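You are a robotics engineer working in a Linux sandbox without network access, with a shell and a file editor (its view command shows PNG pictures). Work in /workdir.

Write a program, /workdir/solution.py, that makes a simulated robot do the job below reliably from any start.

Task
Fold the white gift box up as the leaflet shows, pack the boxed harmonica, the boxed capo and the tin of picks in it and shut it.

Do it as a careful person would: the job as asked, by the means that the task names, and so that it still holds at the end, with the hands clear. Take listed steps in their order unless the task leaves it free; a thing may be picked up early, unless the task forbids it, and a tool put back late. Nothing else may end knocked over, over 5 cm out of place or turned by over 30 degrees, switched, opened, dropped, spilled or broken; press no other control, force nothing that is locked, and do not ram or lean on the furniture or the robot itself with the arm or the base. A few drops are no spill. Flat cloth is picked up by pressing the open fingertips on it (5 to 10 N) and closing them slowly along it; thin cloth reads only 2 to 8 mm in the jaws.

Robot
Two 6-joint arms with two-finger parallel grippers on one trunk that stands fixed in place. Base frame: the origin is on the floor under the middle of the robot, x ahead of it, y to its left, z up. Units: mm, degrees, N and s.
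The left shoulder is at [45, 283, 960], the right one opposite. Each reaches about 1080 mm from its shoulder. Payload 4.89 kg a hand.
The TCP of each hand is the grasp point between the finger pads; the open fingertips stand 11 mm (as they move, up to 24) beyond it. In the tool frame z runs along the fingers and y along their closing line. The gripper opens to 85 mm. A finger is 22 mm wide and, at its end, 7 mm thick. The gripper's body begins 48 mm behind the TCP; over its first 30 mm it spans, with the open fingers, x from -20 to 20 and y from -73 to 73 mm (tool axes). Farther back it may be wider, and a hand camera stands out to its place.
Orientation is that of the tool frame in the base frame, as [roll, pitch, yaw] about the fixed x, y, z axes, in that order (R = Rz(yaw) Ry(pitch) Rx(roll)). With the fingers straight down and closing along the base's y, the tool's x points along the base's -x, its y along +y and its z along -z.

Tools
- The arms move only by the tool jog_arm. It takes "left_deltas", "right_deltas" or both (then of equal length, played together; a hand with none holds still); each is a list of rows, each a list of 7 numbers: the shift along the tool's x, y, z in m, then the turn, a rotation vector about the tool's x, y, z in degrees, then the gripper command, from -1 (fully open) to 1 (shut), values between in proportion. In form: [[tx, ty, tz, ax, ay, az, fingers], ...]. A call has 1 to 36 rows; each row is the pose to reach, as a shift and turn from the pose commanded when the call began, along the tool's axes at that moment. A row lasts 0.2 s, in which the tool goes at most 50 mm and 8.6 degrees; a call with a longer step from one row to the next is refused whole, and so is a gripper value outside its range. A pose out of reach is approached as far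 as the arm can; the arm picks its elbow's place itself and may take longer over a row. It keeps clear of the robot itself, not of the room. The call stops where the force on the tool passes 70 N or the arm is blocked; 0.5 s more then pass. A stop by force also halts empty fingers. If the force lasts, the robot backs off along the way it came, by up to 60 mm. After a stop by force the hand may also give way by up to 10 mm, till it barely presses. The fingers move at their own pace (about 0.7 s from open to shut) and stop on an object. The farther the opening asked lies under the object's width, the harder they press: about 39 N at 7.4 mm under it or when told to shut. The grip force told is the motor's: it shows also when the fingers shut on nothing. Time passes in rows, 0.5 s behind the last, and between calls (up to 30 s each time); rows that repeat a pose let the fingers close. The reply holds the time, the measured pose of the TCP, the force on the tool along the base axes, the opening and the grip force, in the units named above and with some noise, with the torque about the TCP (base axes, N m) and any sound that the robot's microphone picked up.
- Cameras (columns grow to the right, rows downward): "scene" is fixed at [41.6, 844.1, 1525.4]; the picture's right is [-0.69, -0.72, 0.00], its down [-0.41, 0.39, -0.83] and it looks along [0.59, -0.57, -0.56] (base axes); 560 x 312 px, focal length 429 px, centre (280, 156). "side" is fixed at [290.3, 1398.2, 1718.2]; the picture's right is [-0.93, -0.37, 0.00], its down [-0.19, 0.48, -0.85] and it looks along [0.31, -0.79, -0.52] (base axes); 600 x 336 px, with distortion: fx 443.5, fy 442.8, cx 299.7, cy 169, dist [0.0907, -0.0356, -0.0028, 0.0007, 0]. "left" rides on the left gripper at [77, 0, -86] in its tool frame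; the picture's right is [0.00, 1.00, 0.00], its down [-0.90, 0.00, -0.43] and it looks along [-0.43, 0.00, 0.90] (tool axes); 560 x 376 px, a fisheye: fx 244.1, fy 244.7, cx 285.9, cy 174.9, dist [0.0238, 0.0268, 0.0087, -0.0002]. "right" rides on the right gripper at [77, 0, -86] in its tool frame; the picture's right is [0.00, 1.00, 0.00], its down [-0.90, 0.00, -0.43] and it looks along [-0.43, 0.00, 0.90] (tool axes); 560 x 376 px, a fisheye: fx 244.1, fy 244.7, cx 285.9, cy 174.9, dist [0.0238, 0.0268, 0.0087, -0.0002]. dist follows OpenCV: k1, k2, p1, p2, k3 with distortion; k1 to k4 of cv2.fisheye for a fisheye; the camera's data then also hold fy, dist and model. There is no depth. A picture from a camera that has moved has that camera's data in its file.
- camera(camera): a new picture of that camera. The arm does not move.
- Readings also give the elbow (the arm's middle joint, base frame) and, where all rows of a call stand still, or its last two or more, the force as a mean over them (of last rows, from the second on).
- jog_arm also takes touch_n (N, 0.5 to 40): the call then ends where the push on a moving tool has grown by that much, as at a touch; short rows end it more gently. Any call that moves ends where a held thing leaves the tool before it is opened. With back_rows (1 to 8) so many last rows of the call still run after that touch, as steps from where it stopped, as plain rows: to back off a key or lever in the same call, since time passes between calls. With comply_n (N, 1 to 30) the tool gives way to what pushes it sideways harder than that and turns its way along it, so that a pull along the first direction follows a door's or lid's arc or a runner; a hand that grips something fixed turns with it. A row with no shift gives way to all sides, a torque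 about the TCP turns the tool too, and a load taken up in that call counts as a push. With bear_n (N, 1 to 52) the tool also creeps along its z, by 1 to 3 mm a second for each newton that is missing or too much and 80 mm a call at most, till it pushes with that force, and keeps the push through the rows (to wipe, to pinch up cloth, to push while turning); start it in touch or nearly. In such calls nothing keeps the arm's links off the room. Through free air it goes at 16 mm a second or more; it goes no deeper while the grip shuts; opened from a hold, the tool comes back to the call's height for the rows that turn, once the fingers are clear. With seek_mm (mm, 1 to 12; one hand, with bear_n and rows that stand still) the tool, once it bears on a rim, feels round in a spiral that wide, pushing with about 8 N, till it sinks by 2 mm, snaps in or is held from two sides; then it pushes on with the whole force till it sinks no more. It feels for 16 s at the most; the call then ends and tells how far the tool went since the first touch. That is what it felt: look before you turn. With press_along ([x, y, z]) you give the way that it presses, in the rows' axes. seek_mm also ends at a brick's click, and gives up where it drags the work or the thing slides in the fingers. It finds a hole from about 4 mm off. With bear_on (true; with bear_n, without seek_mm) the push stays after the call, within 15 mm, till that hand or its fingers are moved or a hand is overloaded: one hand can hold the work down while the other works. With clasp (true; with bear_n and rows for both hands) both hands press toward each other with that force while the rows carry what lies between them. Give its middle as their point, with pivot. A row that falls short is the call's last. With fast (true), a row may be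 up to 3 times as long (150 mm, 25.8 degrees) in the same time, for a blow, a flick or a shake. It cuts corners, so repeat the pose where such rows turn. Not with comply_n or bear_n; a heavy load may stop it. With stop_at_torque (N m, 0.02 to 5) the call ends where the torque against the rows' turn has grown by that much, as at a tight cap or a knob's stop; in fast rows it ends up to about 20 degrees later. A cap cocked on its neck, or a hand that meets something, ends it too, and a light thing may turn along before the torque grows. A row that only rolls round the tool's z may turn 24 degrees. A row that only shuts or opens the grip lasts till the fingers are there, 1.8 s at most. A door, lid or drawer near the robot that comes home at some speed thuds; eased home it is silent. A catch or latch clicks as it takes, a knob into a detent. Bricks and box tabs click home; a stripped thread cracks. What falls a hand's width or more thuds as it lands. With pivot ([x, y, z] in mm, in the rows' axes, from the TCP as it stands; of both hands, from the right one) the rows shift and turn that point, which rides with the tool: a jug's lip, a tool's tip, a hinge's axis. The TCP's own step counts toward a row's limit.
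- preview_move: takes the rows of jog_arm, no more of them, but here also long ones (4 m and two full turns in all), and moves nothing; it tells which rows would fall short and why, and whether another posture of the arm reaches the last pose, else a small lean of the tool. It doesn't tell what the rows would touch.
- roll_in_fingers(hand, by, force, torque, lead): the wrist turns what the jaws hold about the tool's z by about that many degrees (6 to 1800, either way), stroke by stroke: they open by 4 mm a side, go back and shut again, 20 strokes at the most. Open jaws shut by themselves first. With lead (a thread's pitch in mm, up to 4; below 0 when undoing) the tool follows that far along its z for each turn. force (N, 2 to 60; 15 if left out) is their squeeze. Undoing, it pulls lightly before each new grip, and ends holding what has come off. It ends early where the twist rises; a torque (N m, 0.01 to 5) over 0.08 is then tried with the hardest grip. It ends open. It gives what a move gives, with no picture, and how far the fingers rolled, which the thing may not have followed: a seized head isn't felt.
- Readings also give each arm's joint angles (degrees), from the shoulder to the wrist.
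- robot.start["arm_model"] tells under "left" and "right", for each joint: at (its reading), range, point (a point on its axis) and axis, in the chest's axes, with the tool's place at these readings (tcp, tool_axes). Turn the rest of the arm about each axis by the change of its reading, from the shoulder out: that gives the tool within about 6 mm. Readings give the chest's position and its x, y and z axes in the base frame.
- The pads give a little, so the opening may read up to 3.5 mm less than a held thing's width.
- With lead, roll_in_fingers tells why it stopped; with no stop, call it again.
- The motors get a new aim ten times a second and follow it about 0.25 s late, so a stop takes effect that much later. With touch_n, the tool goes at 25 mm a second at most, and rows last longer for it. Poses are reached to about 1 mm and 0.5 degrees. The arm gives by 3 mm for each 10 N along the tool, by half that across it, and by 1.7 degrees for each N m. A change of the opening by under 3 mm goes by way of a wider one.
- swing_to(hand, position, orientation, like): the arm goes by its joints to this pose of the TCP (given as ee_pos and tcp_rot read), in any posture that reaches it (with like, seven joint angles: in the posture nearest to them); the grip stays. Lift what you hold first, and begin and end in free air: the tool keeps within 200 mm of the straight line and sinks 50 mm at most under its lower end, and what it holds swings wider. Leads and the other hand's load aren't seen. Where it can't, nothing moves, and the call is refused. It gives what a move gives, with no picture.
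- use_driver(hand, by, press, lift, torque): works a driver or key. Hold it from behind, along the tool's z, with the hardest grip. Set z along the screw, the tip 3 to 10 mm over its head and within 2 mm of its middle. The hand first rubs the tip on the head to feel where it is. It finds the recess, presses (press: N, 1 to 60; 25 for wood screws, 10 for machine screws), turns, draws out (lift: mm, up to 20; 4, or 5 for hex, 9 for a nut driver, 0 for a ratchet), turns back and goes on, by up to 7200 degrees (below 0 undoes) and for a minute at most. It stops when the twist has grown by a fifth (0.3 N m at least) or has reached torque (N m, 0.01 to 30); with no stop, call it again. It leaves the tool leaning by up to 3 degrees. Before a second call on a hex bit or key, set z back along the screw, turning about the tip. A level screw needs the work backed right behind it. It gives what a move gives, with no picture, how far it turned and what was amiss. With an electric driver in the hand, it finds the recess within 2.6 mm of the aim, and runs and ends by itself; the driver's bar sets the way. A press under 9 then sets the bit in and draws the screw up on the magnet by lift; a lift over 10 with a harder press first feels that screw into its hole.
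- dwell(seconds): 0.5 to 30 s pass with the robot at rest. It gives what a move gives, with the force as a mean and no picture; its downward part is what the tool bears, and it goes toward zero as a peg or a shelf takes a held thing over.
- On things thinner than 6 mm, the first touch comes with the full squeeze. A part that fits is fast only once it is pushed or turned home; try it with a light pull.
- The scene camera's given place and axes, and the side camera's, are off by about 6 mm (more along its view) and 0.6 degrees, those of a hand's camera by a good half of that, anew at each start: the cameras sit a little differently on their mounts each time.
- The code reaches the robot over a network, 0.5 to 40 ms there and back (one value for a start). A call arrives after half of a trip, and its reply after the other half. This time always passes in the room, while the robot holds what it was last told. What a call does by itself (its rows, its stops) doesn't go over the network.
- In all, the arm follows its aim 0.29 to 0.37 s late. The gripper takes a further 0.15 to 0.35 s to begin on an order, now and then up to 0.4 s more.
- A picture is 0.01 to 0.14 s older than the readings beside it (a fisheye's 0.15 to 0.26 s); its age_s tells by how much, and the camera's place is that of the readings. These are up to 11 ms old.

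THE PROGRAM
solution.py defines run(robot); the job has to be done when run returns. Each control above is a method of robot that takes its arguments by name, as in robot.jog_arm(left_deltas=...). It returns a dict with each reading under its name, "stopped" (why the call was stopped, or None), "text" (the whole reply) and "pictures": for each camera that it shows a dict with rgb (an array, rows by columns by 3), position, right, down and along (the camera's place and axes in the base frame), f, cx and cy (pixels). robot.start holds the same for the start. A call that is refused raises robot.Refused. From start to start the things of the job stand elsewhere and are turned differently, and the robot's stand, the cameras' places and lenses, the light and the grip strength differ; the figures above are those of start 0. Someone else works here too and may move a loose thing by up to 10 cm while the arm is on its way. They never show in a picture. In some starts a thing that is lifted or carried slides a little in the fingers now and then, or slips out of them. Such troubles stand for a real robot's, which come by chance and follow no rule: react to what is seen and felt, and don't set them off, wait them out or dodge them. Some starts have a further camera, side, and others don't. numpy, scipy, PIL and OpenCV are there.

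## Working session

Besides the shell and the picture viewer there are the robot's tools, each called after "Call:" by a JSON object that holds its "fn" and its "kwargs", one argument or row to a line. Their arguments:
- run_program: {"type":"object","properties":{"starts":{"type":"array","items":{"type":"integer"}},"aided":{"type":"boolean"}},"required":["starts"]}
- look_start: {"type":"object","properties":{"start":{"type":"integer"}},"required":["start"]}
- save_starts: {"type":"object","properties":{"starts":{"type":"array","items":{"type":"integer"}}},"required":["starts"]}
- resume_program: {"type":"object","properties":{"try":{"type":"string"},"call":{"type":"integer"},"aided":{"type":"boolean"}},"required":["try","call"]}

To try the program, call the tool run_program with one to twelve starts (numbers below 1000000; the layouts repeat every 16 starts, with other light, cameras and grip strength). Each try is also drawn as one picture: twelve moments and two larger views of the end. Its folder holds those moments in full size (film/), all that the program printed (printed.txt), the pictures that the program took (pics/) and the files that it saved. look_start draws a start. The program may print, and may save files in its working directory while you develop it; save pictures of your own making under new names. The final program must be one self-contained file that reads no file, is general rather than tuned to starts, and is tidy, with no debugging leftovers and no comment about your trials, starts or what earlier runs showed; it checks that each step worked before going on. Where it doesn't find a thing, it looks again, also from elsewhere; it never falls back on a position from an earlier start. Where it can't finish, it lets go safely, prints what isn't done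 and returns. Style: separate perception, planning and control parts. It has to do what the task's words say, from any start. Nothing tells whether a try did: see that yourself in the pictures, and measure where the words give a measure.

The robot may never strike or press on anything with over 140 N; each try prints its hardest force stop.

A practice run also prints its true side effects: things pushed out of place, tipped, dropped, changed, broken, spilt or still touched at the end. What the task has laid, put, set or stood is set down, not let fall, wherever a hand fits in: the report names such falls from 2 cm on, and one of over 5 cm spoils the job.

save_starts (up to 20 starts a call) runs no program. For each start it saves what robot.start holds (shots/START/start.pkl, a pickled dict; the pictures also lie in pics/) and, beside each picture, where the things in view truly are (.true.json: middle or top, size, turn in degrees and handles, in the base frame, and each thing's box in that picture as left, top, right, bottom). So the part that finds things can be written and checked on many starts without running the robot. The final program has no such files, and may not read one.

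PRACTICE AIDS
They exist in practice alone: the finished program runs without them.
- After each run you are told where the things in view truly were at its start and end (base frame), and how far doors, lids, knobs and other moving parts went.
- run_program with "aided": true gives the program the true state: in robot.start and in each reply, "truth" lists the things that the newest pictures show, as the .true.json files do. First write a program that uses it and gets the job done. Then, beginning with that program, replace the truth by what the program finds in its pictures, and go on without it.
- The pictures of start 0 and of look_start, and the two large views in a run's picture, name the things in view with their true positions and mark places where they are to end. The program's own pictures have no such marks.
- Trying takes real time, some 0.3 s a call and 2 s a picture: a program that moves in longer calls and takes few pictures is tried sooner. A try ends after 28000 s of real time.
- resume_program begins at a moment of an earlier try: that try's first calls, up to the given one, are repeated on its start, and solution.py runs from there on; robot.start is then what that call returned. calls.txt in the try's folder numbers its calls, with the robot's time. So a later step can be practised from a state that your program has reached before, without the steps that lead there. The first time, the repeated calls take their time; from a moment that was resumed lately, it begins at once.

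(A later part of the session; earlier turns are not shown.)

Call:
{"fn": "run_program", "kwargs": {
  "starts": [1,5,15,0],
  "aided": true
}}

```text
start 1: the program ran to its end; ended at 668 s after 249 calls; force stops 0; side effects: none; picture: runs/043_start1/film.png
truly, at the start (base frame, mm): white gift box middle [846.0, -147.0, 741.0], turned 13.0 degrees; boxed harmonica middle [789.0, 303.0, 750.0], turned 168.0 degrees; white gift box inside top [846.0, -146.0, 743.0], turned 13.0 degrees; boxed capo middle [898.0, -417.0, 749.0], turned -103.0 degrees; tin of picks middle [912.0, 454.0, 748.0], turned -70.0 degrees; white gift box left front ear middle [766.0, -282.0, 741.0], turned to -0.0 degrees (shut 90.0, open 0.0); white gift box lid flap middle [772.0, 169.0, 741.0], turned to -0.0 degrees (shut 90.0, open 0.0); white gift box left side middle [741.0, -172.0, 741.0], turned to -0.0 degrees (shut 90.0, open 0.0); white gift box front wall middle [872.0, -258.0, 741.0], turned to -0.0 degrees (shut 90.0, open 0.0); white gift box wall top middle [879.0, -287.0, 741.0], turned to -0.0 degrees (shut 90.0, open 0.0); white gift box inner wall middle [885.0, -316.0, 741.0], turned to -0.0 degrees (shut 90.0, open 0.0); white gift box left back ear middle [715.0, -62.0, 741.0], turned to 0.0 degrees (shut 90.0, open 0.0); white gift box left lid wing middle [700.0, 49.0, 741.0], turned to 0.0 degrees (shut 90.0, open 0.0); white gift box lid middle [796.0, 68.0, 741.0], turned to -0.0 degrees (shut 90.0, open 0.0); white gift box right lid wing middle [890.0, 93.0, 741.0], turned to 0.0 degrees (shut 90.0, open 0.0); white gift box back wall middle [820.0, -37.0, 741.0], turned to -0.0 degrees (shut 90.0, open 0.0)
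truly, at the end (base frame, mm): white gift box middle [823.0, -75.0, 741.0], turned -1.0 degrees; boxed harmonica middle [789.0, 382.0, 750.0], turned 168.0 degrees; white gift box inside top [823.0, -73.0, 743.0], turned -1.0 degrees; boxed capo middle [953.0, -499.0, 749.0], turned -101.0 degrees; tin of picks middle [912.0, 454.0, 748.0], turned -70.0 degrees; white gift box lid flap middle [825.0, 195.0, 868.0], turned to 73.6 degrees (shut 90.0, open 0.0); white gift box left lid wing middle [748.0, 123.0, 827.0], turned to 91.9 degrees (shut 90.0, open 0.0); white gift box lid middle [825.0, 129.0, 807.0], turned to -0.5 degrees (shut 90.0, open 0.0); white gift box wall top middle [822.0, -158.0, 795.0], turned to 78.4 degrees (shut 90.0, open 0.0); white gift box left front ear middle [769.0, -158.0, 769.0], turned to 89.6 degrees (shut 90.0, open 0.0); white gift box front wall middle [822.0, -162.0, 768.0], turned to 89.6 degrees (shut 90.0, open 0.0); white gift box right lid wing middle [900.0, 121.0, 827.0], turned to 94.7 degrees (shut 90.0, open 0.0); white gift box inner wall middle [822.0, -155.0, 770.0], turned to 100.6 degrees (shut 90.0, open 0.0); white gift box right front ear middle [875.0, -159.0, 769.0], turned to 89.6 degrees (shut 90.0, open 0.0); white gift box left side middle [741.0, -74.0, 768.0], turned to 88.7 degrees (shut 90.0, open 0.0); white gift box left back ear middle [771.0, 11.0, 769.0], turned to 84.7 degrees (shut 90.0, open 0.0)
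truly, parts that move: white gift box left front ear turns from 90 (shut) to 0 (open) degrees: -0 at the start, -41.6 to 154.2 on the way, 89.6 at the end; white gift box lid flap turns from 90 (shut) to 0 (open) degrees: -0 at the start, -0 to 139.7 on the way, 73.6 at the end; white gift box left side turns from 90 (shut) to 0 (open) degrees: -0 at the start, -0 to 149.9 on the way, 88.7 at the end; white gift box front wall turns from 90 (shut) to 0 (open) degrees: -0 at the start, -0.1 to 90.7 on the way, 89.6 at the end; white gift box wall top turns from 90 (shut) to 0 (open) degrees: -0 at the start, -0 to 80.3 on the way, 78.4 at the end; white gift box inner wall turns from 90 (shut) to 0 (open) degrees: -0 at the start, -0 to 122.1 on the way, 100.6 at the end; white gift box left back ear turns from 90 (shut) to 0 (open) degrees: 0 at the start, -41.5 to 153.4 on the way, 84.7 at the end; white gift box left lid wing turns from 90 (shut) to 0 (open) degrees: 0 at the start, -0.3 to 161.7 on the way, 91.9 at the end
FAILED after 0:26s 1:75s 2:259s 3:293s 4:362s 5:410s 6:509s | Unfinished('the back wall does not come up')

start 5: the program ran to its end; ended at 480 s after 196 calls; force stops 1, the hardest at 70 N; side effects: none; picture: runs/043_start5/film.png
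truly, at the start (base frame, mm): white gift box middle [774.0, -118.0, 741.0], turned 0.0 degrees; boxed harmonica middle [674.0, 309.0, 750.0], turned 19.0 degrees; white gift box inside top [774.0, -116.0, 743.0], turned 0.0 degrees; boxed capo middle [728.0, -374.0, 749.0], turned -173.0 degrees; tin of picks middle [794.0, 473.0, 748.0], turned -106.0 degrees; white gift box left front ear middle [666.0, -230.0, 741.0], turned to -0.0 degrees (shut 90.0, open 0.0); white gift box inner wall middle [773.0, -291.0, 741.0], turned to -0.0 degrees (shut 90.0, open 0.0); white gift box wall top middle [773.0, -261.0, 741.0], turned to -0.0 degrees (shut 90.0, open 0.0); white gift box front wall middle [774.0, -231.0, 741.0], turned to -0.0 degrees (shut 90.0, open 0.0); white gift box lid flap middle [777.0, 207.0, 741.0], turned to -0.0 degrees (shut 90.0, open 0.0); white gift box left side middle [666.0, -117.0, 741.0], turned to -0.0 degrees (shut 90.0, open 0.0); white gift box left lid wing middle [678.0, 107.0, 741.0], turned to 0.0 degrees (shut 90.0, open 0.0); white gift box right front ear middle [882.0, -231.0, 741.0], turned to -0.0 degrees (shut 90.0, open 0.0); white gift box lid middle [776.0, 103.0, 741.0], turned to 0.0 degrees (shut 90.0, open 0.0); white gift box right side middle [883.0, -119.0, 741.0], turned to -0.0 degrees (shut 90.0, open 0.0); white gift box left back ear middle [667.0, -5.0, 741.0], turned to 0.0 degrees (shut 90.0, open 0.0)
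truly, at the end (base frame, mm): white gift box middle [714.0, -21.0, 742.0], turned -4.0 degrees; boxed harmonica middle [682.0, 384.0, 750.0], turned 19.0 degrees; white gift box inside top [714.0, -19.0, 743.0], turned -4.0 degrees; boxed capo middle [728.0, -374.0, 749.0], turned -173.0 degrees; tin of picks middle [794.0, 473.0, 748.0], turned -106.0 degrees; white gift box inner wall middle [706.0, -146.0, 776.0], turned to 93.1 degrees (shut 90.0, open 0.0); white gift box lid flap middle [735.0, 303.0, 742.0], turned to 0.5 degrees (shut 90.0, open 0.0); white gift box wall top middle [705.0, -162.0, 755.0], turned to 28.6 degrees (shut 90.0, open 0.0); white gift box lid middle [728.0, 200.0, 741.0], turned to 0.2 degrees (shut 90.0, open 0.0); white gift box right front ear middle [765.0, -112.0, 772.0], turned to 82.1 degrees (shut 90.0, open 0.0); white gift box left lid wing middle [631.0, 209.0, 742.0], turned to 0.1 degrees (shut 90.0, open 0.0); white gift box left front ear middle [656.0, -104.0, 769.0], turned to 83.6 degrees (shut 90.0, open 0.0); white gift box front wall middle [707.0, -134.0, 747.0], turned to 12.3 degrees (shut 90.0, open 0.0); white gift box right lid wing middle [826.0, 197.0, 741.0], turned to 0.0 degrees (shut 90.0, open 0.0); white gift box left back ear middle [631.0, 96.0, 768.0], turned to -17.3 degrees (shut 90.0, open 0.0); white gift box right back ear middle [813.0, 84.0, 767.0], turned to -13.6 degrees (shut 90.0, open 0.0)
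truly, parts that move: white gift box left front ear turns from 90 (shut) to 0 (open) degrees: -0 at the start, -33.7 to 157.1 on the way, 83.6 at the end; white gift box inner wall turns from 90 (shut) to 0 (open) degrees: -0 at the start, -0 to 154.8 on the way, 93.1 at the end; white gift box wall top turns from 90 (shut) to 0 (open) degrees: -0 at the start, -0 to 69.6 on the way, 28.6 at the end; white gift box front wall turns from 90 (shut) to 0 (open) degrees: -0 at the start, -0.3 to 90.6 on the way, 12.3 at the end; white gift box lid flap turns from 90 (shut) to 0 (open) degrees: -0 at the start, -0 to 0.5 on the way, 0.5 at the end; white gift box left side turns from 90 (shut) to 0 (open) degrees: -0 at the start, -0 to 147.9 on the way, 88.2 at the end; white gift box left lid wing turns from 90 (shut) to 0 (open) degrees: 0 at the start, 0 to 0.1 on the way, 0.1 at the end; white gift box right front ear turns from 90 (shut) to 0 (open) degrees: -0 at the start, -27.9 to 154.8 on the way, 82.1 at the end
FAILED after 0:25s 1:74s 2:254s 3:288s | Unfinished('the tabs of the front wall do not catch')

start 15: the program ran to its end; ended at 533 s after 197 calls; force stops 1, the hardest at 73 N; side effects: none; picture: runs/043_start15/film.png
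truly, at the start (base frame, mm): white gift box middle [744.0, -63.0, 741.0], turned -24.0 degrees; boxed harmonica middle [667.0, 449.0, 750.0], turned 3.0 degrees; white gift box inside top [745.0, -61.0, 743.0], turned -24.0 degrees; boxed capo middle [636.0, -407.0, 749.0], turned 30.0 degrees; tin of picks middle [624.0, 325.0, 748.0], turned -91.0 degrees; white gift box inner wall middle [674.0, -220.0, 741.0], turned to -0.0 degrees (shut 90.0, open 0.0); white gift box left front ear middle [600.0, -121.0, 741.0], turned to -0.0 degrees (shut 90.0, open 0.0); white gift box wall top middle [686.0, -194.0, 741.0], turned to -0.0 degrees (shut 90.0, open 0.0); white gift box left lid wing middle [747.0, 182.0, 741.0], turned to 0.0 degrees (shut 90.0, open 0.0); white gift box front wall middle [698.0, -166.0, 741.0], turned to -0.0 degrees (shut 90.0, open 0.0); white gift box left back ear middle [692.0, 84.0, 741.0], turned to 0.0 degrees (shut 90.0, open 0.0); white gift box lid flap middle [877.0, 233.0, 741.0], turned to -0.0 degrees (shut 90.0, open 0.0); white gift box right front ear middle [797.0, -210.0, 741.0], turned to -0.0 degrees (shut 90.0, open 0.0); white gift box lid middle [835.0, 139.0, 741.0], turned to 0.0 degrees (shut 90.0, open 0.0); white gift box left side middle [646.0, -19.0, 741.0], turned to -0.0 degrees (shut 90.0, open 0.0); white gift box back wall middle [791.0, 40.0, 741.0], turned to -0.0 degrees (shut 90.0, open 0.0)
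truly, at the end (base frame, mm): white gift box middle [666.0, -439.0, 761.0], turned -8.0 degrees; boxed harmonica middle [667.0, 449.0, 750.0], turned 3.0 degrees; white gift box inside top [667.0, -437.0, 762.0], turned -8.0 degrees; boxed capo middle [636.0, -407.0, 749.0], turned 30.0 degrees; tin of picks middle [624.0, 325.0, 748.0], turned -91.0 degrees; white gift box left lid wing middle [625.0, -207.0, 785.0], turned to 96.5 degrees (shut 90.0, open 0.0); white gift box right lid wing middle [772.0, -227.0, 763.0], turned to 93.5 degrees (shut 90.0, open 0.0); white gift box lid middle [695.0, -220.0, 754.0], turned to -0.4 degrees (shut 90.0, open 0.0); white gift box lid flap middle [709.0, -118.0, 755.0], turned to 5.4 degrees (shut 90.0, open 0.0); white gift box left back ear middle [629.0, -345.0, 788.0], turned to 83.5 degrees (shut 90.0, open 0.0); white gift box right back ear middle [733.0, -360.0, 772.0], turned to 84.9 degrees (shut 90.0, open 0.0); white gift box back wall middle [680.0, -327.0, 754.0], turned to 5.2 degrees (shut 90.0, open 0.0); white gift box left side middle [590.0, -426.0, 799.0], turned to 88.5 degrees (shut 90.0, open 0.0); white gift box right side middle [751.0, -448.0, 775.0], turned to 88.7 degrees (shut 90.0, open 0.0); white gift box wall top middle [664.0, -518.0, 821.0], turned to 74.1 degrees (shut 90.0, open 0.0); white gift box inner wall middle [661.0, -516.0, 796.0], turned to 104.9 degrees (shut 90.0, open 0.0)
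truly, parts that move: white gift box inner wall turns from 90 (shut) to 0 (open) degrees: -0 at the start, -0 to 124.3 on the way, 104.9 at the end; white gift box left front ear turns from 90 (shut) to 0 (open) degrees: -0 at the start, -45.8 to 156.7 on the way, 89.9 at the end; white gift box wall top turns from 90 (shut) to 0 (open) degrees: -0 at the start, -0 to 80.4 on the way, 74.1 at the end; white gift box left lid wing turns from 90 (shut) to 0 (open) degrees: 0 at the start, 0 to 169.5 on the way, 96.5 at the end; white gift box front wall turns from 90 (shut) to 0 (open) degrees: -0 at the start, -0.1 to 90.5 on the way, 89.7 at the end; white gift box left back ear turns from 90 (shut) to 0 (open) degrees: 0 at the start, -45.8 to 159.3 on the way, 83.5 at the end; white gift box lid flap turns from 90 (shut) to 0 (open) degrees: -0 at the start, -13.3 to 136.2 on the way, 5.4 at the end; white gift box right front ear turns from 90 (shut) to 0 (open) degrees: -0 at the start, -27.4 to 155 on the way, 89.6 at the end
FAILED after 0:27s 1:53s 2:231s 3:264s 4:329s 5:376s 6:472s | Unfinished('the left hand met something on its way')

start 0: the program ran to its end; ended at 1183 s after 379 calls; force stops 3, the hardest at 74 N; side effects: none; picture: runs/043_start0/film.png
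truly, at the start (base frame, mm): white gift box middle [833.0, -120.0, 741.0], turned 37.0 degrees; boxed harmonica middle [766.0, 389.0, 750.0], turned 127.0 degrees; white gift box inside top [832.0, -118.0, 743.0], turned 37.0 degrees; boxed capo middle [803.0, -343.0, 749.0], turned -118.0 degrees; tin of picks middle [919.0, 384.0, 748.0], turned 149.0 degrees; white gift box lid flap middle [637.0, 139.0, 741.0], turned to -0.0 degrees (shut 90.0, open 0.0); white gift box right lid wing middle [775.0, 119.0, 741.0], turned to 0.0 degrees (shut 90.0, open 0.0); white gift box lid middle [700.0, 57.0, 741.0], turned to -0.0 degrees (shut 90.0, open 0.0); white gift box left lid wing middle [620.0, 1.0, 741.0], turned to 0.0 degrees (shut 90.0, open 0.0); white gift box left side middle [747.0, -185.0, 741.0], turned to -0.0 degrees (shut 90.0, open 0.0); white gift box left back ear middle [679.0, -95.0, 741.0], turned to 0.0 degrees (shut 90.0, open 0.0); white gift box left front ear middle [815.0, -274.0, 741.0], turned to -0.0 degrees (shut 90.0, open 0.0); white gift box right back ear middle [851.0, 35.0, 741.0], turned to 0.0 degrees (shut 90.0, open 0.0); white gift box back wall middle [765.0, -29.0, 741.0], turned to -0.0 degrees (shut 90.0, open 0.0)
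truly, at the end (base frame, mm): white gift box middle [783.0, -192.0, 741.0], turned -3.0 degrees; boxed harmonica middle [747.0, -206.0, 753.0], turned -2.0 degrees; white gift box inside top [783.0, -191.0, 743.0], turned -3.0 degrees; boxed capo middle [801.0, -231.0, 752.0], turned -11.0 degrees; tin of picks middle [809.0, -171.0, 751.0], turned 169.0 degrees; white gift box lid flap middle [789.0, -95.0, 964.0], turned to 5.3 degrees (shut 90.0, open 0.0); white gift box left lid wing middle [710.0, -96.0, 862.0], turned to 85.9 degrees (shut 90.0, open 0.0); white gift box wall top middle [779.0, -276.0, 796.0], turned to 73.7 degrees (shut 90.0, open 0.0); white gift box lid middle [790.0, -80.0, 861.0], turned to 50.1 degrees (shut 90.0, open 0.0); white gift box left front ear middle [726.0, -273.0, 769.0], turned to 89.6 degrees (shut 90.0, open 0.0); white gift box right lid wing middle [864.0, -105.0, 862.0], turned to 93.7 degrees (shut 90.0, open 0.0); white gift box inner wall middle [779.0, -272.0, 770.0], turned to 105.2 degrees (shut 90.0, open 0.0); white gift box front wall middle [778.0, -279.0, 768.0], turned to 89.7 degrees (shut 90.0, open 0.0); white gift box left side middle [701.0, -188.0, 768.0], turned to 88.6 degrees (shut 90.0, open 0.0); white gift box right front ear middle [830.0, -279.0, 767.0], turned to 89.6 degrees (shut 90.0, open 0.0); white gift box left back ear middle [735.0, -104.0, 769.0], turned to 85.7 degrees (shut 90.0, open 0.0)
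truly, parts that move: white gift box lid flap turns from 90 (shut) to 0 (open) degrees: -0 at the start, -65.4 to 132.8 on the way, 5.3 at the end; white gift box right lid wing turns from 90 (shut) to 0 (open) degrees: 0 at the start, 0 to 164.6 on the way, 93.7 at the end; white gift box lid turns from 90 (shut) to 0 (open) degrees: -0 at the start, -1.5 to 92.4 on the way, 50.1 at the end; white gift box left lid wing turns from 90 (shut) to 0 (open) degrees: 0 at the start, -0.4 to 162.7 on the way, 85.9 at the end; white gift box left side turns from 90 (shut) to 0 (open) degrees: -0 at the start, -0 to 146.6 on the way, 88.6 at the end; white gift box left back ear turns from 90 (shut) to 0 (open) degrees: 0 at the start, -27.9 to 156.6 on the way, 85.7 at the end; white gift box left front ear turns from 90 (shut) to 0 (open) degrees: -0 at the start, -27.9 to 155.7 on the way, 89.6 at the end; white gift box right back ear turns from 90 (shut) to 0 (open) degrees: 0 at the start, -27.9 to 158 on the way, 88.3 at the end
FAILED after 0:29s 1:96s 2:353s 3:388s 4:455s 5:503s 6:602s 7:692s 8:786s | Unfinished('the lid does not stay shut')
```

```bash
cd /workdir; for d in runs/043*; do echo $d; grep -v '^  #' $d/log.txt | grep -v '^ITEM\|^  ' | cut -c1-210; done
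```

```text
runs/043_start0
== 0 finding the things
RISE #19 (833.4 -120.0 37.0) err(0.4 -0.0 0.0) 509/0.92 
== 1 placing the blank
LOOK #35 (833.7 -120.1 37.0) err(0.7 -0.1 0.0) 501/0.91 
RISE #41 (811.5 -89.6 36.9) err(-0.5 -0.6 -0.1) 474/0.88 
RISE #47 (796.5 -70.7 37.0) err(0.5 -0.7 0.0) 492/0.91 
RISE #53 (768.3 -76.1 -0.7) err(0.3 -0.1 0.3) 502/0.91 
== 2 the sides
LOOK #64 (772.2 -76.9 -0.6) err(1.2 -0.9 -0.6) 239/0.87 nbe=-17/-13 nfe=-16/-13 ns=90/88
LOOK #82 (771.4 -77.3 -1.0) err(0.4 -1.3 -0.0) 258/0.78 fbe=-17/-10 ffe=-16/-10 fs=86/86 nbe=-17/-13 nfe=-15/-13 ns=90/88
LOOK #89 (771.2 -77.2 -1.1) err(0.2 -1.2 -0.1) 250/0.76 fbe=-17/-13 ffe=-16/-13 fs=87/87 nbe=-17/-13 nfe=-14/-13 ns=90/87
== 3 the front ears
LOOK #95 (772.0 -77.8 -1.0) err(-0.0 -1.8 -0.0) 296/0.84 fbe=-17/-13 ffe=82/81 fs=88/84 nbe=-17/-13 nfe=-14/-13 ns=90/87
LOOK #101 (772.4 -77.2 -1.0) err(0.4 -1.2 -0.0) 304/0.81 fbe=-17/-13 ffe=82/81 fs=88/84 nbe=-17/-13 nfe=84/83 ns=86/83
== 4 the front wall
LOOK #140 (772.9 -75.9 -0.9) err(0.9 0.1 0.1) 242/0.74 fbe=-17/-13 ffe=90/90 fs=89/89 fw=90/90 iw=99/100 nbe=-17/-13 nfe=90/90 ns=91/89 wt=79/79
== 5 the back ears
LOOK #151 (772.2 -76.5 -1.0) err(0.2 -0.5 0.0) 203/0.69 fbe=-15/-13 ffe=90/90 fs=88/89 fw=90/90 iw=98/100 nbe=83/83 nfe=90/90 ns=91/89 wt=79/79
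LOOK #157 (772.2 -76.2 -1.0) err(-0.8 -0.2 0.0) 232/0.75 fbe=84/84 ffe=90/90 fs=87/89 fw=90/90 iw=98/100 nbe=83/83 nfe=90/90 ns=91/89 wt=79/79
== 6 the wings and the flap
LOOK #168 (773.1 -74.8 -1.1) err(-0.9 0.2 -0.1) 254/0.79 fbe=84/84 ffe=90/? fs=87/89 fw=91/0 iw=98/100 nbe=83/83 nfe=90/? ns=91/89 nw=92/93 wt=79/79
LOOK #185 (774.0 -74.5 -0.8) err(-1.0 0.5 0.2) 253/0.74 fbe=83/84 ffe=90/? fs=87/89 fw=93/94 iw=97/100 nbe=83/83 nfe=90/? ns=91/89 nw=92/93 wt=78/79
LOOK #202 (774.9 -75.7 -0.7) err(-0.1 -0.7 0.3) 290/0.72 f=71/70 fbe=83/84 ffe=90/? fs=87/89 fw=92/94 iw=97/100 nbe=83/83 nfe=90/? ns=91/89 nw=92/93 wt=78/78
== 7 the back wall
LOOK #215 (774.9 -75.7 -0.4) err(-1.1 -0.7 0.6) 288/0.71 bw=12/16 f=36/? fbe=83/84 ffe=90/90 fs=87/89 fw=91/94 iw=98/101 nbe=84/83 nfe=90/90 ns=92/89 nw=94/? wt=79/78
LOOK #220 (775.3 -75.9 -0.4) err(-1.7 -0.9 0.6) 289/0.70 bw=19/? f=36/70 fbe=83/? ffe=90/90 fs=86/89 fw=89/94 iw=98/101 l=13/-0 nbe=85/? nfe=90/90 ns=92/89 nw=95/93 wt=80/78
FIX lid flap
LOOK #225 (775.5 -76.0 -0.5) err(-1.5 -1.0 0.5) 273/0.65 bw=20/? f=70/70 fbe=83/? ffe=90/90 fs=85/89 fw=87/94 iw=99/101 l=16/-0 nbe=86/? nfe=90/90 ns=92/89 nw=95/93 wt=80/78
FIX lid
LOOK #230 (775.9 -75.8 -0.6) err(-1.1 -0.8 0.4) 295/0.68 bw=28/? f=70/70 fbe=83/? ffe=90/90 fs=85/89 fw=88/94 iw=99/101 l=9/-0 nbe=86/? nfe=90/90 ns=92/89 nw=95/92 wt=80/78
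FIX lid
== 8 packing
LOOK #234 (775.8 -75.7 -0.8) err(-1.2 0.3 0.2) 447/0.62 bw=29/34 f=70/70 fbe=84/84 ffe=90/90 fs=86/? fw=87/90 iw=98/101 nbe=86/? nfe=90/90 ns=92/? nw=95/92 wt=80/78
FIX back wall
LOOK #249 (775.8 -75.1 -1.0) err(-1.2 0.9 0.0) 474/0.72 bw=34/? f=70/70 fbe=85/84 ffe=90/90 fs=86/89 fw=88/94 iw=98/101 nbe=85/84 nfe=90/90 ns=92/89 nw=95/? wt=81/78
LOOK #265 (776.3 -73.9 -0.9) err(-0.7 2.1 0.1) 460/0.74 bw=35/? f=70/70 fbe=87/84 ffe=90/90 fs=87/89 fw=90/94 iw=99/101 nbe=83/84 nfe=90/90 ns=92/89 nw=94/92 wt=81/78
LOOK #279 (775.9 -73.7 -0.9) err(-1.1 2.3 0.1) 468/0.74 bw=35/34 f=70/70 fbe=87/84 ffe=90/90 fs=87/89 fw=91/94 iw=98/101 nbe=82/84 nfe=90/90 ns=92/89 nw=94/92 wt=81/78
== 9 shutting the lid
LOOK #304 (774.5 -68.5 -2.3) err(0.5 0.5 -0.3) 249/0.47 bw=77/? f=88/42 fbe=87/84 ffe=90/90 fs=88/89 fw=92/93 iw=98/101 l=69/56 nbe=82/84 nfe=90/90 ns=92/89 nw=92/92 wt=80/78
FIX flap lid
LOOK #328 (771.5 -146.1 -2.4) err(-2.5 -0.1 -0.4) 121/0.23 126/0.31 262/0.53 bw=72/47 f=87/34 fbe=87/86 ffe=90/? fs=86/89 fw=92/92 iw=98/103 l=6/47 nbe=82/87 nfe=90/? ns=95/90 nw=92/92 wt=81/76
FIX flap lid back wall
LOOK #353 (780.3 -110.8 -3.2) err(-1.7 0.2 -0.2) 82/0.20 197/0.48 bw=97/52 f=88/-8 fbe=87/87 ffe=90/? fs=86/? fw=92/90 iw=98/104 l=10/56 nbe=82/87 nfe=90/90 ns=95/? nw=92/89 wt=80/75
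FIX flap lid back wall
LOOK #377 (780.3 -110.8 -3.2) err(-2.7 81.2 -0.2) 108/0.21 106/0.27 150/0.29 bw=89/47 f=88/5 fbe=87/88 ffe=90/? fs=86/91 fw=92/94 iw=98/105 l=92/50 nbe=82/86 nfe=90/? ns=95/89 nw=92/86 wt=80/74
FIX frame flap lid back wall
Traceback (most recent call last):
<run_path>.Unfinished: the lid does not stay shut

runs/043_start1
== 0 finding the things
RISE #18 (846.2 -148.2 13.2) err(0.2 -0.2 0.2) 519/0.92 
== 1 placing the blank
LOOK #34 (846.4 -148.2 13.1) err(0.4 -0.2 0.1) 519/0.92 
RISE #40 (829.9 -77.7 13.2) err(-0.1 -0.7 0.2) 532/0.96 
RISE #46 (814.7 -76.7 -0.9) err(-0.3 -0.7 0.1) 536/0.96 
== 2 the sides
LOOK #57 (818.5 -77.1 -0.7) err(0.5 -0.1 0.3) 243/0.85 nbe=-17/-22 nfe=-17/-22 ns=89/90
LOOK #76 (816.8 -76.8 -1.2) err(-0.2 -0.8 -0.2) 249/0.74 fbe=-17/-11 ffe=-17/-11 fs=90/87 nbe=-17/-22 nfe=-18/-22 ns=89/90
== 3 the front ears
LOOK #82 (817.8 -76.8 -1.1) err(0.8 -0.8 -0.1) 312/0.83 fbe=-17/-11 ffe=84/83 fs=88/84 nbe=-17/-22 nfe=-18/-22 ns=89/90
LOOK #88 (817.7 -76.7 -1.2) err(0.7 -0.7 -0.2) 344/0.87 fbe=-17/-11 ffe=84/83 fs=87/84 nbe=-17/-22 nfe=83/82 ns=89/87
== 4 the front wall
LOOK #129 (818.3 -76.9 -1.3) err(0.3 -0.9 -0.3) 250/0.74 fbe=-17/-11 ffe=90/90 fs=89/89 fw=91/90 iw=99/100 nbe=-17/-21 nfe=90/90 ns=91/89 wt=79/79
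== 5 the back ears
LOOK #140 (817.0 -75.8 -1.3) err(-0.0 -0.8 -0.3) 171/0.66 fbe=-17/-11 ffe=90/90 fs=88/89 fw=91/90 iw=98/100 nbe=85/85 nfe=90/90 ns=90/89 wt=79/79
LOOK #146 (817.5 -75.7 -1.2) err(-0.5 -0.7 -0.2) 232/0.79 fbe=83/83 ffe=90/90 fs=88/89 fw=92/90 iw=97/100 nbe=85/85 nfe=90/90 ns=91/89 wt=79/79
== 6 the wings and the flap
LOOK #157 (818.8 -75.0 -1.3) err(-0.2 0.0 -0.3) 216/0.76 fbe=83/83 ffe=90/? fs=87/89 fw=92/0 iw=97/100 nbe=85/85 nfe=90/? ns=91/89 nw=92/92 wt=79/79
LOOK #174 (820.7 -74.7 -0.7) err(-0.3 -0.7 0.3) 196/0.68 fbe=82/83 ffe=90/? fs=87/89 fw=99/95 iw=97/100 nbe=85/85 nfe=90/? ns=91/89 nw=91/92 wt=78/79
LOOK #191 (821.2 -74.8 -0.8) err(-0.8 0.2 0.2) 246/0.75 f=77/73 fbe=82/83 ffe=90/? fs=86/89 fw=99/95 iw=97/100 nbe=85/85 nfe=90/? ns=89/89 nw=92/92 wt=78/79
== 7 the back wall
LOOK #204 (821.4 -74.4 0.3) err(-0.6 -0.4 0.3) 217/0.60 bw=9/17 f=36/? fbe=82/83 ffe=90/90 fs=86/89 fw=99/95 iw=97/100 nbe=85/85 nfe=90/90 ns=90/89 nw=91/? wt=79/79
FIX back wall
LOOK #209 (822.0 -74.5 0.1) err(-1.0 -0.5 0.1) 209/0.56 bw=9/? f=36/74 fbe=83/? ffe=90/90 fs=87/89 fw=99/95 iw=98/100 l=24/-0 nbe=85/? nfe=90/90 ns=90/89 nw=90/92 wt=79/79
FIX lid flap
LOOK #218 (821.8 -74.7 0.1) err(-1.2 0.3 0.1) 218/0.63 bw=-2/8 f=36/? fbe=82/83 ffe=90/90 fs=87/89 fw=99/95 iw=98/100 nbe=86/85 nfe=90/90 ns=90/89 nw=90/? wt=79/79
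FIX back wall
LOOK #227 (821.8 -74.8 0.1) err(-1.2 0.2 0.1) 214/0.63 bw=1/10 f=36/? fbe=82/83 ffe=90/90 fs=87/89 fw=99/90 iw=98/100 nbe=86/85 nfe=90/90 ns=90/89 nw=90/92 wt=79/78
FIX back wall
LOOK #232 (822.6 -74.8 0.1) err(-0.4 0.2 0.1) 187/0.53 bw=11/? f=36/74 fbe=83/? ffe=90/90 fs=87/89 fw=99/95 iw=98/101 l=24/-0 nbe=86/? nfe=90/90 ns=91/89 nw=90/92 wt=79/78
FIX lid flap
LOOK #241 (822.4 -74.9 0.1) err(-0.6 0.1 0.1) 225/0.66 bw=4/13 f=36/? fbe=83/83 ffe=90/90 fs=87/89 fw=100/90 iw=98/101 nbe=86/85 nfe=90/90 ns=92/89 nw=90/92 wt=80/78
FIX back wall
LOOK #246 (822.4 -75.3 -0.1) err(-0.6 -0.3 -0.1) 239/0.63 bw=11/? f=36/74 fbe=82/? ffe=90/90 fs=87/89 fw=100/95 iw=98/101 l=21/-0 nbe=86/? nfe=90/90 ns=92/89 nw=90/92 wt=80/78
FIX lid flap
Traceback (most recent call last):
<run_path>.Unfinished: the back wall does not come up

runs/043_start15
== 0 finding the things
RISE #20 (745.0 -63.0 -24.1) err(-0.0 -0.0 -0.1) 490/0.91 
== 1 placing the blank
RISE #26 (726.3 -107.4 -23.9) err(0.3 -0.4 0.1) 487/0.91 
RISE #32 (666.6 -98.2 -0.1) err(-0.4 -0.2 -0.1) 474/0.90 
== 2 the sides
LOOK #43 (669.6 -99.4 0.0) err(-0.4 -0.4 0.0) 249/0.84 nbe=-17/-24 nfe=-18/-24 ns=93/90
LOOK #61 (668.8 -99.8 -0.4) err(-0.2 -0.8 -0.4) 263/0.76 fbe=-17/-13 ffe=-15/-13 fs=87/87 nbe=-17/-24 nfe=-18/-24 ns=93/90
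== 3 the front ears
LOOK #67 (669.4 -99.6 -0.4) err(0.4 -0.6 -0.4) 314/0.85 fbe=-17/-13 ffe=83/82 fs=87/84 nbe=-17/-24 nfe=-18/-24 ns=93/90
LOOK #73 (669.4 -99.8 -0.4) err(0.4 -0.8 0.6) 343/0.86 fbe=-17/-13 ffe=83/82 fs=87/84 nbe=-17/-24 nfe=84/83 ns=90/87
== 4 the front wall
LOOK #112 (670.1 -98.9 -0.4) err(0.1 -0.9 0.6) 263/0.76 fbe=-17/-13 ffe=90/90 fs=88/89 fw=89/90 iw=99/100 nbe=-17/-24 nfe=90/90 ns=91/89 wt=79/79
== 5 the back ears
LOOK #123 (670.5 -98.1 -0.4) err(0.5 -0.1 0.6) 218/0.78 fbe=-15/-13 ffe=90/90 fs=88/89 fw=91/90 iw=98/100 nbe=85/85 nfe=90/90 ns=91/89 wt=79/79
LOOK #129 (670.6 -98.8 -0.5) err(-0.4 -0.8 0.5) 236/0.75 fbe=86/86 ffe=90/90 fs=87/89 fw=90/90 iw=98/100 nbe=85/85 nfe=90/90 ns=91/89 wt=79/79
== 6 the wings and the flap
LOOK #140 (671.4 -97.3 -0.7) err(0.4 -0.3 0.3) 210/0.82 fbe=85/86 ffe=90/? fs=87/89 fw=90/0 iw=98/100 nbe=85/85 nfe=90/? ns=91/89 nw=96/97 wt=79/79
LOOK #158 (672.2 -97.0 -0.4) err(0.2 0.0 0.6) 217/0.74 fbe=85/86 ffe=90/? fs=87/89 fw=92/94 iw=98/100 nbe=85/85 nfe=90/? ns=91/89 nw=96/97 wt=79/79
LOOK #175 (672.7 -97.8 -0.4) err(0.7 -0.8 -0.4) 238/0.71 f=73/71 fbe=85/86 ffe=90/? fs=87/89 fw=93/94 iw=98/100 nbe=85/85 nfe=90/? ns=91/89 nw=96/97 wt=79/79
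== 7 the back wall
LOOK #188 (672.6 -98.5 -0.1) err(-0.4 -1.5 0.9) 286/0.70 bw=12/16 f=36/? fbe=85/86 ffe=90/90 fs=86/89 fw=90/90 iw=98/100 nbe=86/85 nfe=90/90 ns=92/89 nw=98/97 wt=79/79
FIX back wall
LOOK #193 (672.9 -98.2 0.1) err(-1.1 -0.2 1.1) 246/0.64 bw=14/? f=36/? fbe=84/86 ffe=90/90 fs=86/89 fw=89/94 iw=98/100 l=19/-0 nbe=86/? nfe=90/90 ns=93/89 nw=99/97 wt=80/79
FIX lid
Traceback (most recent call last):
<run_path>.Unfinished: the left hand met something on its way

runs/043_start5
== 0 finding the things
RISE #18 (774.0 -118.0 -0.3) err(0.0 -0.0 -0.3) 447/0.90 
== 1 placing the blank
LOOK #34 (774.1 -118.2 -0.3) err(0.1 -0.2 -0.3) 447/0.91 
RISE #40 (773.6 -78.3 -0.2) err(-0.4 -0.3 -0.2) 448/0.92 
RISE #46 (715.1 -77.1 -0.5) err(-0.9 -0.1 0.5) 432/0.87 
== 2 the sides
LOOK #57 (718.9 -77.2 -0.4) err(-0.1 -0.2 -0.4) 254/0.95 nbe=-17/-17 nfe=-17/-17 ns=92/88
LOOK #75 (718.3 -77.7 -0.9) err(0.3 -0.7 0.1) 268/0.82 fbe=-17/-13 ffe=-16/-13 fs=91/88 nbe=-17/-17 nfe=-16/-17 ns=92/88
== 3 the front ears
LOOK #81 (718.3 -77.8 -1.0) err(-0.7 -0.8 0.0) 317/0.92 fbe=-17/-13 ffe=82/82 fs=88/85 nbe=-17/-17 nfe=-17/-17 ns=92/88
LOOK #87 (718.5 -77.9 -0.9) err(-0.5 -0.9 0.1) 317/0.86 fbe=-17/-13 ffe=82/82 fs=88/85 nbe=-17/-17 nfe=84/84 ns=89/85
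== 4 the front wall
LOOK #128 (719.3 -79.8 -1.2) err(0.3 -0.8 -0.2) 225/0.74 fbe=-17/-13 ffe=82/86 fs=88/88 fw=50/52 iw=47/74 nbe=-17/-17 nfe=84/86 ns=91/88 wt=57/38
FIX inner wall wall top
LOOK #151 (708.6 -86.6 -4.9) err(-0.4 -0.6 0.1) 224/0.74 fbe=-17/-14 ffe=82/86 fs=87/88 fw=48/52 iw=44/74 nbe=-17/-17 nfe=84/86 ns=92/88 wt=55/20
FIX inner wall wall top
LOOK #177 (713.0 -46.8 -3.5) err(-1.0 -25.8 0.5) 157/0.45 164/0.57 fbe=-17/-14 ffe=82/82 fs=86/82 fw=41/12 iw=45/93 nbe=-17/-17 nfe=84/84 ns=91/88 wt=56/29
FIX frame front wall inner wall wall top
LOOK #185 (714.4 -21.6 -3.7) err(0.4 -0.6 0.3) 279/0.79 fbe=-17/-14 ffe=82/82 fs=85/82 fw=14/12 iw=92/93 nbe=-17/-17 nfe=84/84 ns=91/88 wt=28/29
LOOK #193 (714.3 -21.3 -3.7) err(0.3 -0.3 0.3) 292/0.82 fbe=-17/-14 ffe=82/82 fs=85/82 fw=14/12 iw=91/93 nbe=-17/-17 nfe=84/84 ns=91/88 wt=28/29
Traceback (most recent call last):
<run_path>.Unfinished: the tabs of the front wall do not catch
```

```bash
cd /workdir; ls; ls dev dev/parts runs | head -150; wc -l dev/parts/*
```

```text
dev
pics
runs
shots
solution.py
start0
v
dev:
b
cam.py
dry.py
e1.py
kin.py
lib0.py
lib0_shut.py
m.py
mk
mm.py
mock.py
old
p
parts
s1_sides.py
s2_ears.py
s3_roll.py
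sol.py
tail.py
tfit.py

dev/parts:
00_head.py
10_shapes.py
20_seeing.py
25_eyes.py
30_planning.py
40_hands.py
45_bench.py
50_setting.py
55_folding.py
60_packing.py
70_shutting.py

runs:
002_start3
003_start3
004_start3
005_start3
006_start3
007_start3
008_start3
009_start3
010_start3
011_start3
012_start3
013_start3
014_start3
015_start3
016_start3
017_start3
018_start3
019_start3
020_start3
021_start3
022_start3
023_start3
024_start3
025_start3
026_start3
027_start3
028_start3
029_start3
030_start3
031_start3
032_start3
033_start3
034_start3
035_start3
036_start3
037_start3
038_start3
039_start0
039_start1
039_start13
039_start15
039_start5
039_start9
040_start0
040_start13
040_start3
040_start9
041_start0
041_start13
041_start3
042_start13
043_start0
043_start1
043_start15
043_start5
   82 dev/parts/00_head.py
  113 dev/parts/10_shapes.py
  422 dev/parts/20_seeing.py
   17 dev/parts/25_eyes.py
  229 dev/parts/30_planning.py
  102 dev/parts/40_hands.py
  100 dev/parts/45_bench.py
  108 dev/parts/50_setting.py
  222 dev/parts/55_folding.py
  129 dev/parts/60_packing.py
   85 dev/parts/70_shutting.py
 1609 total
```

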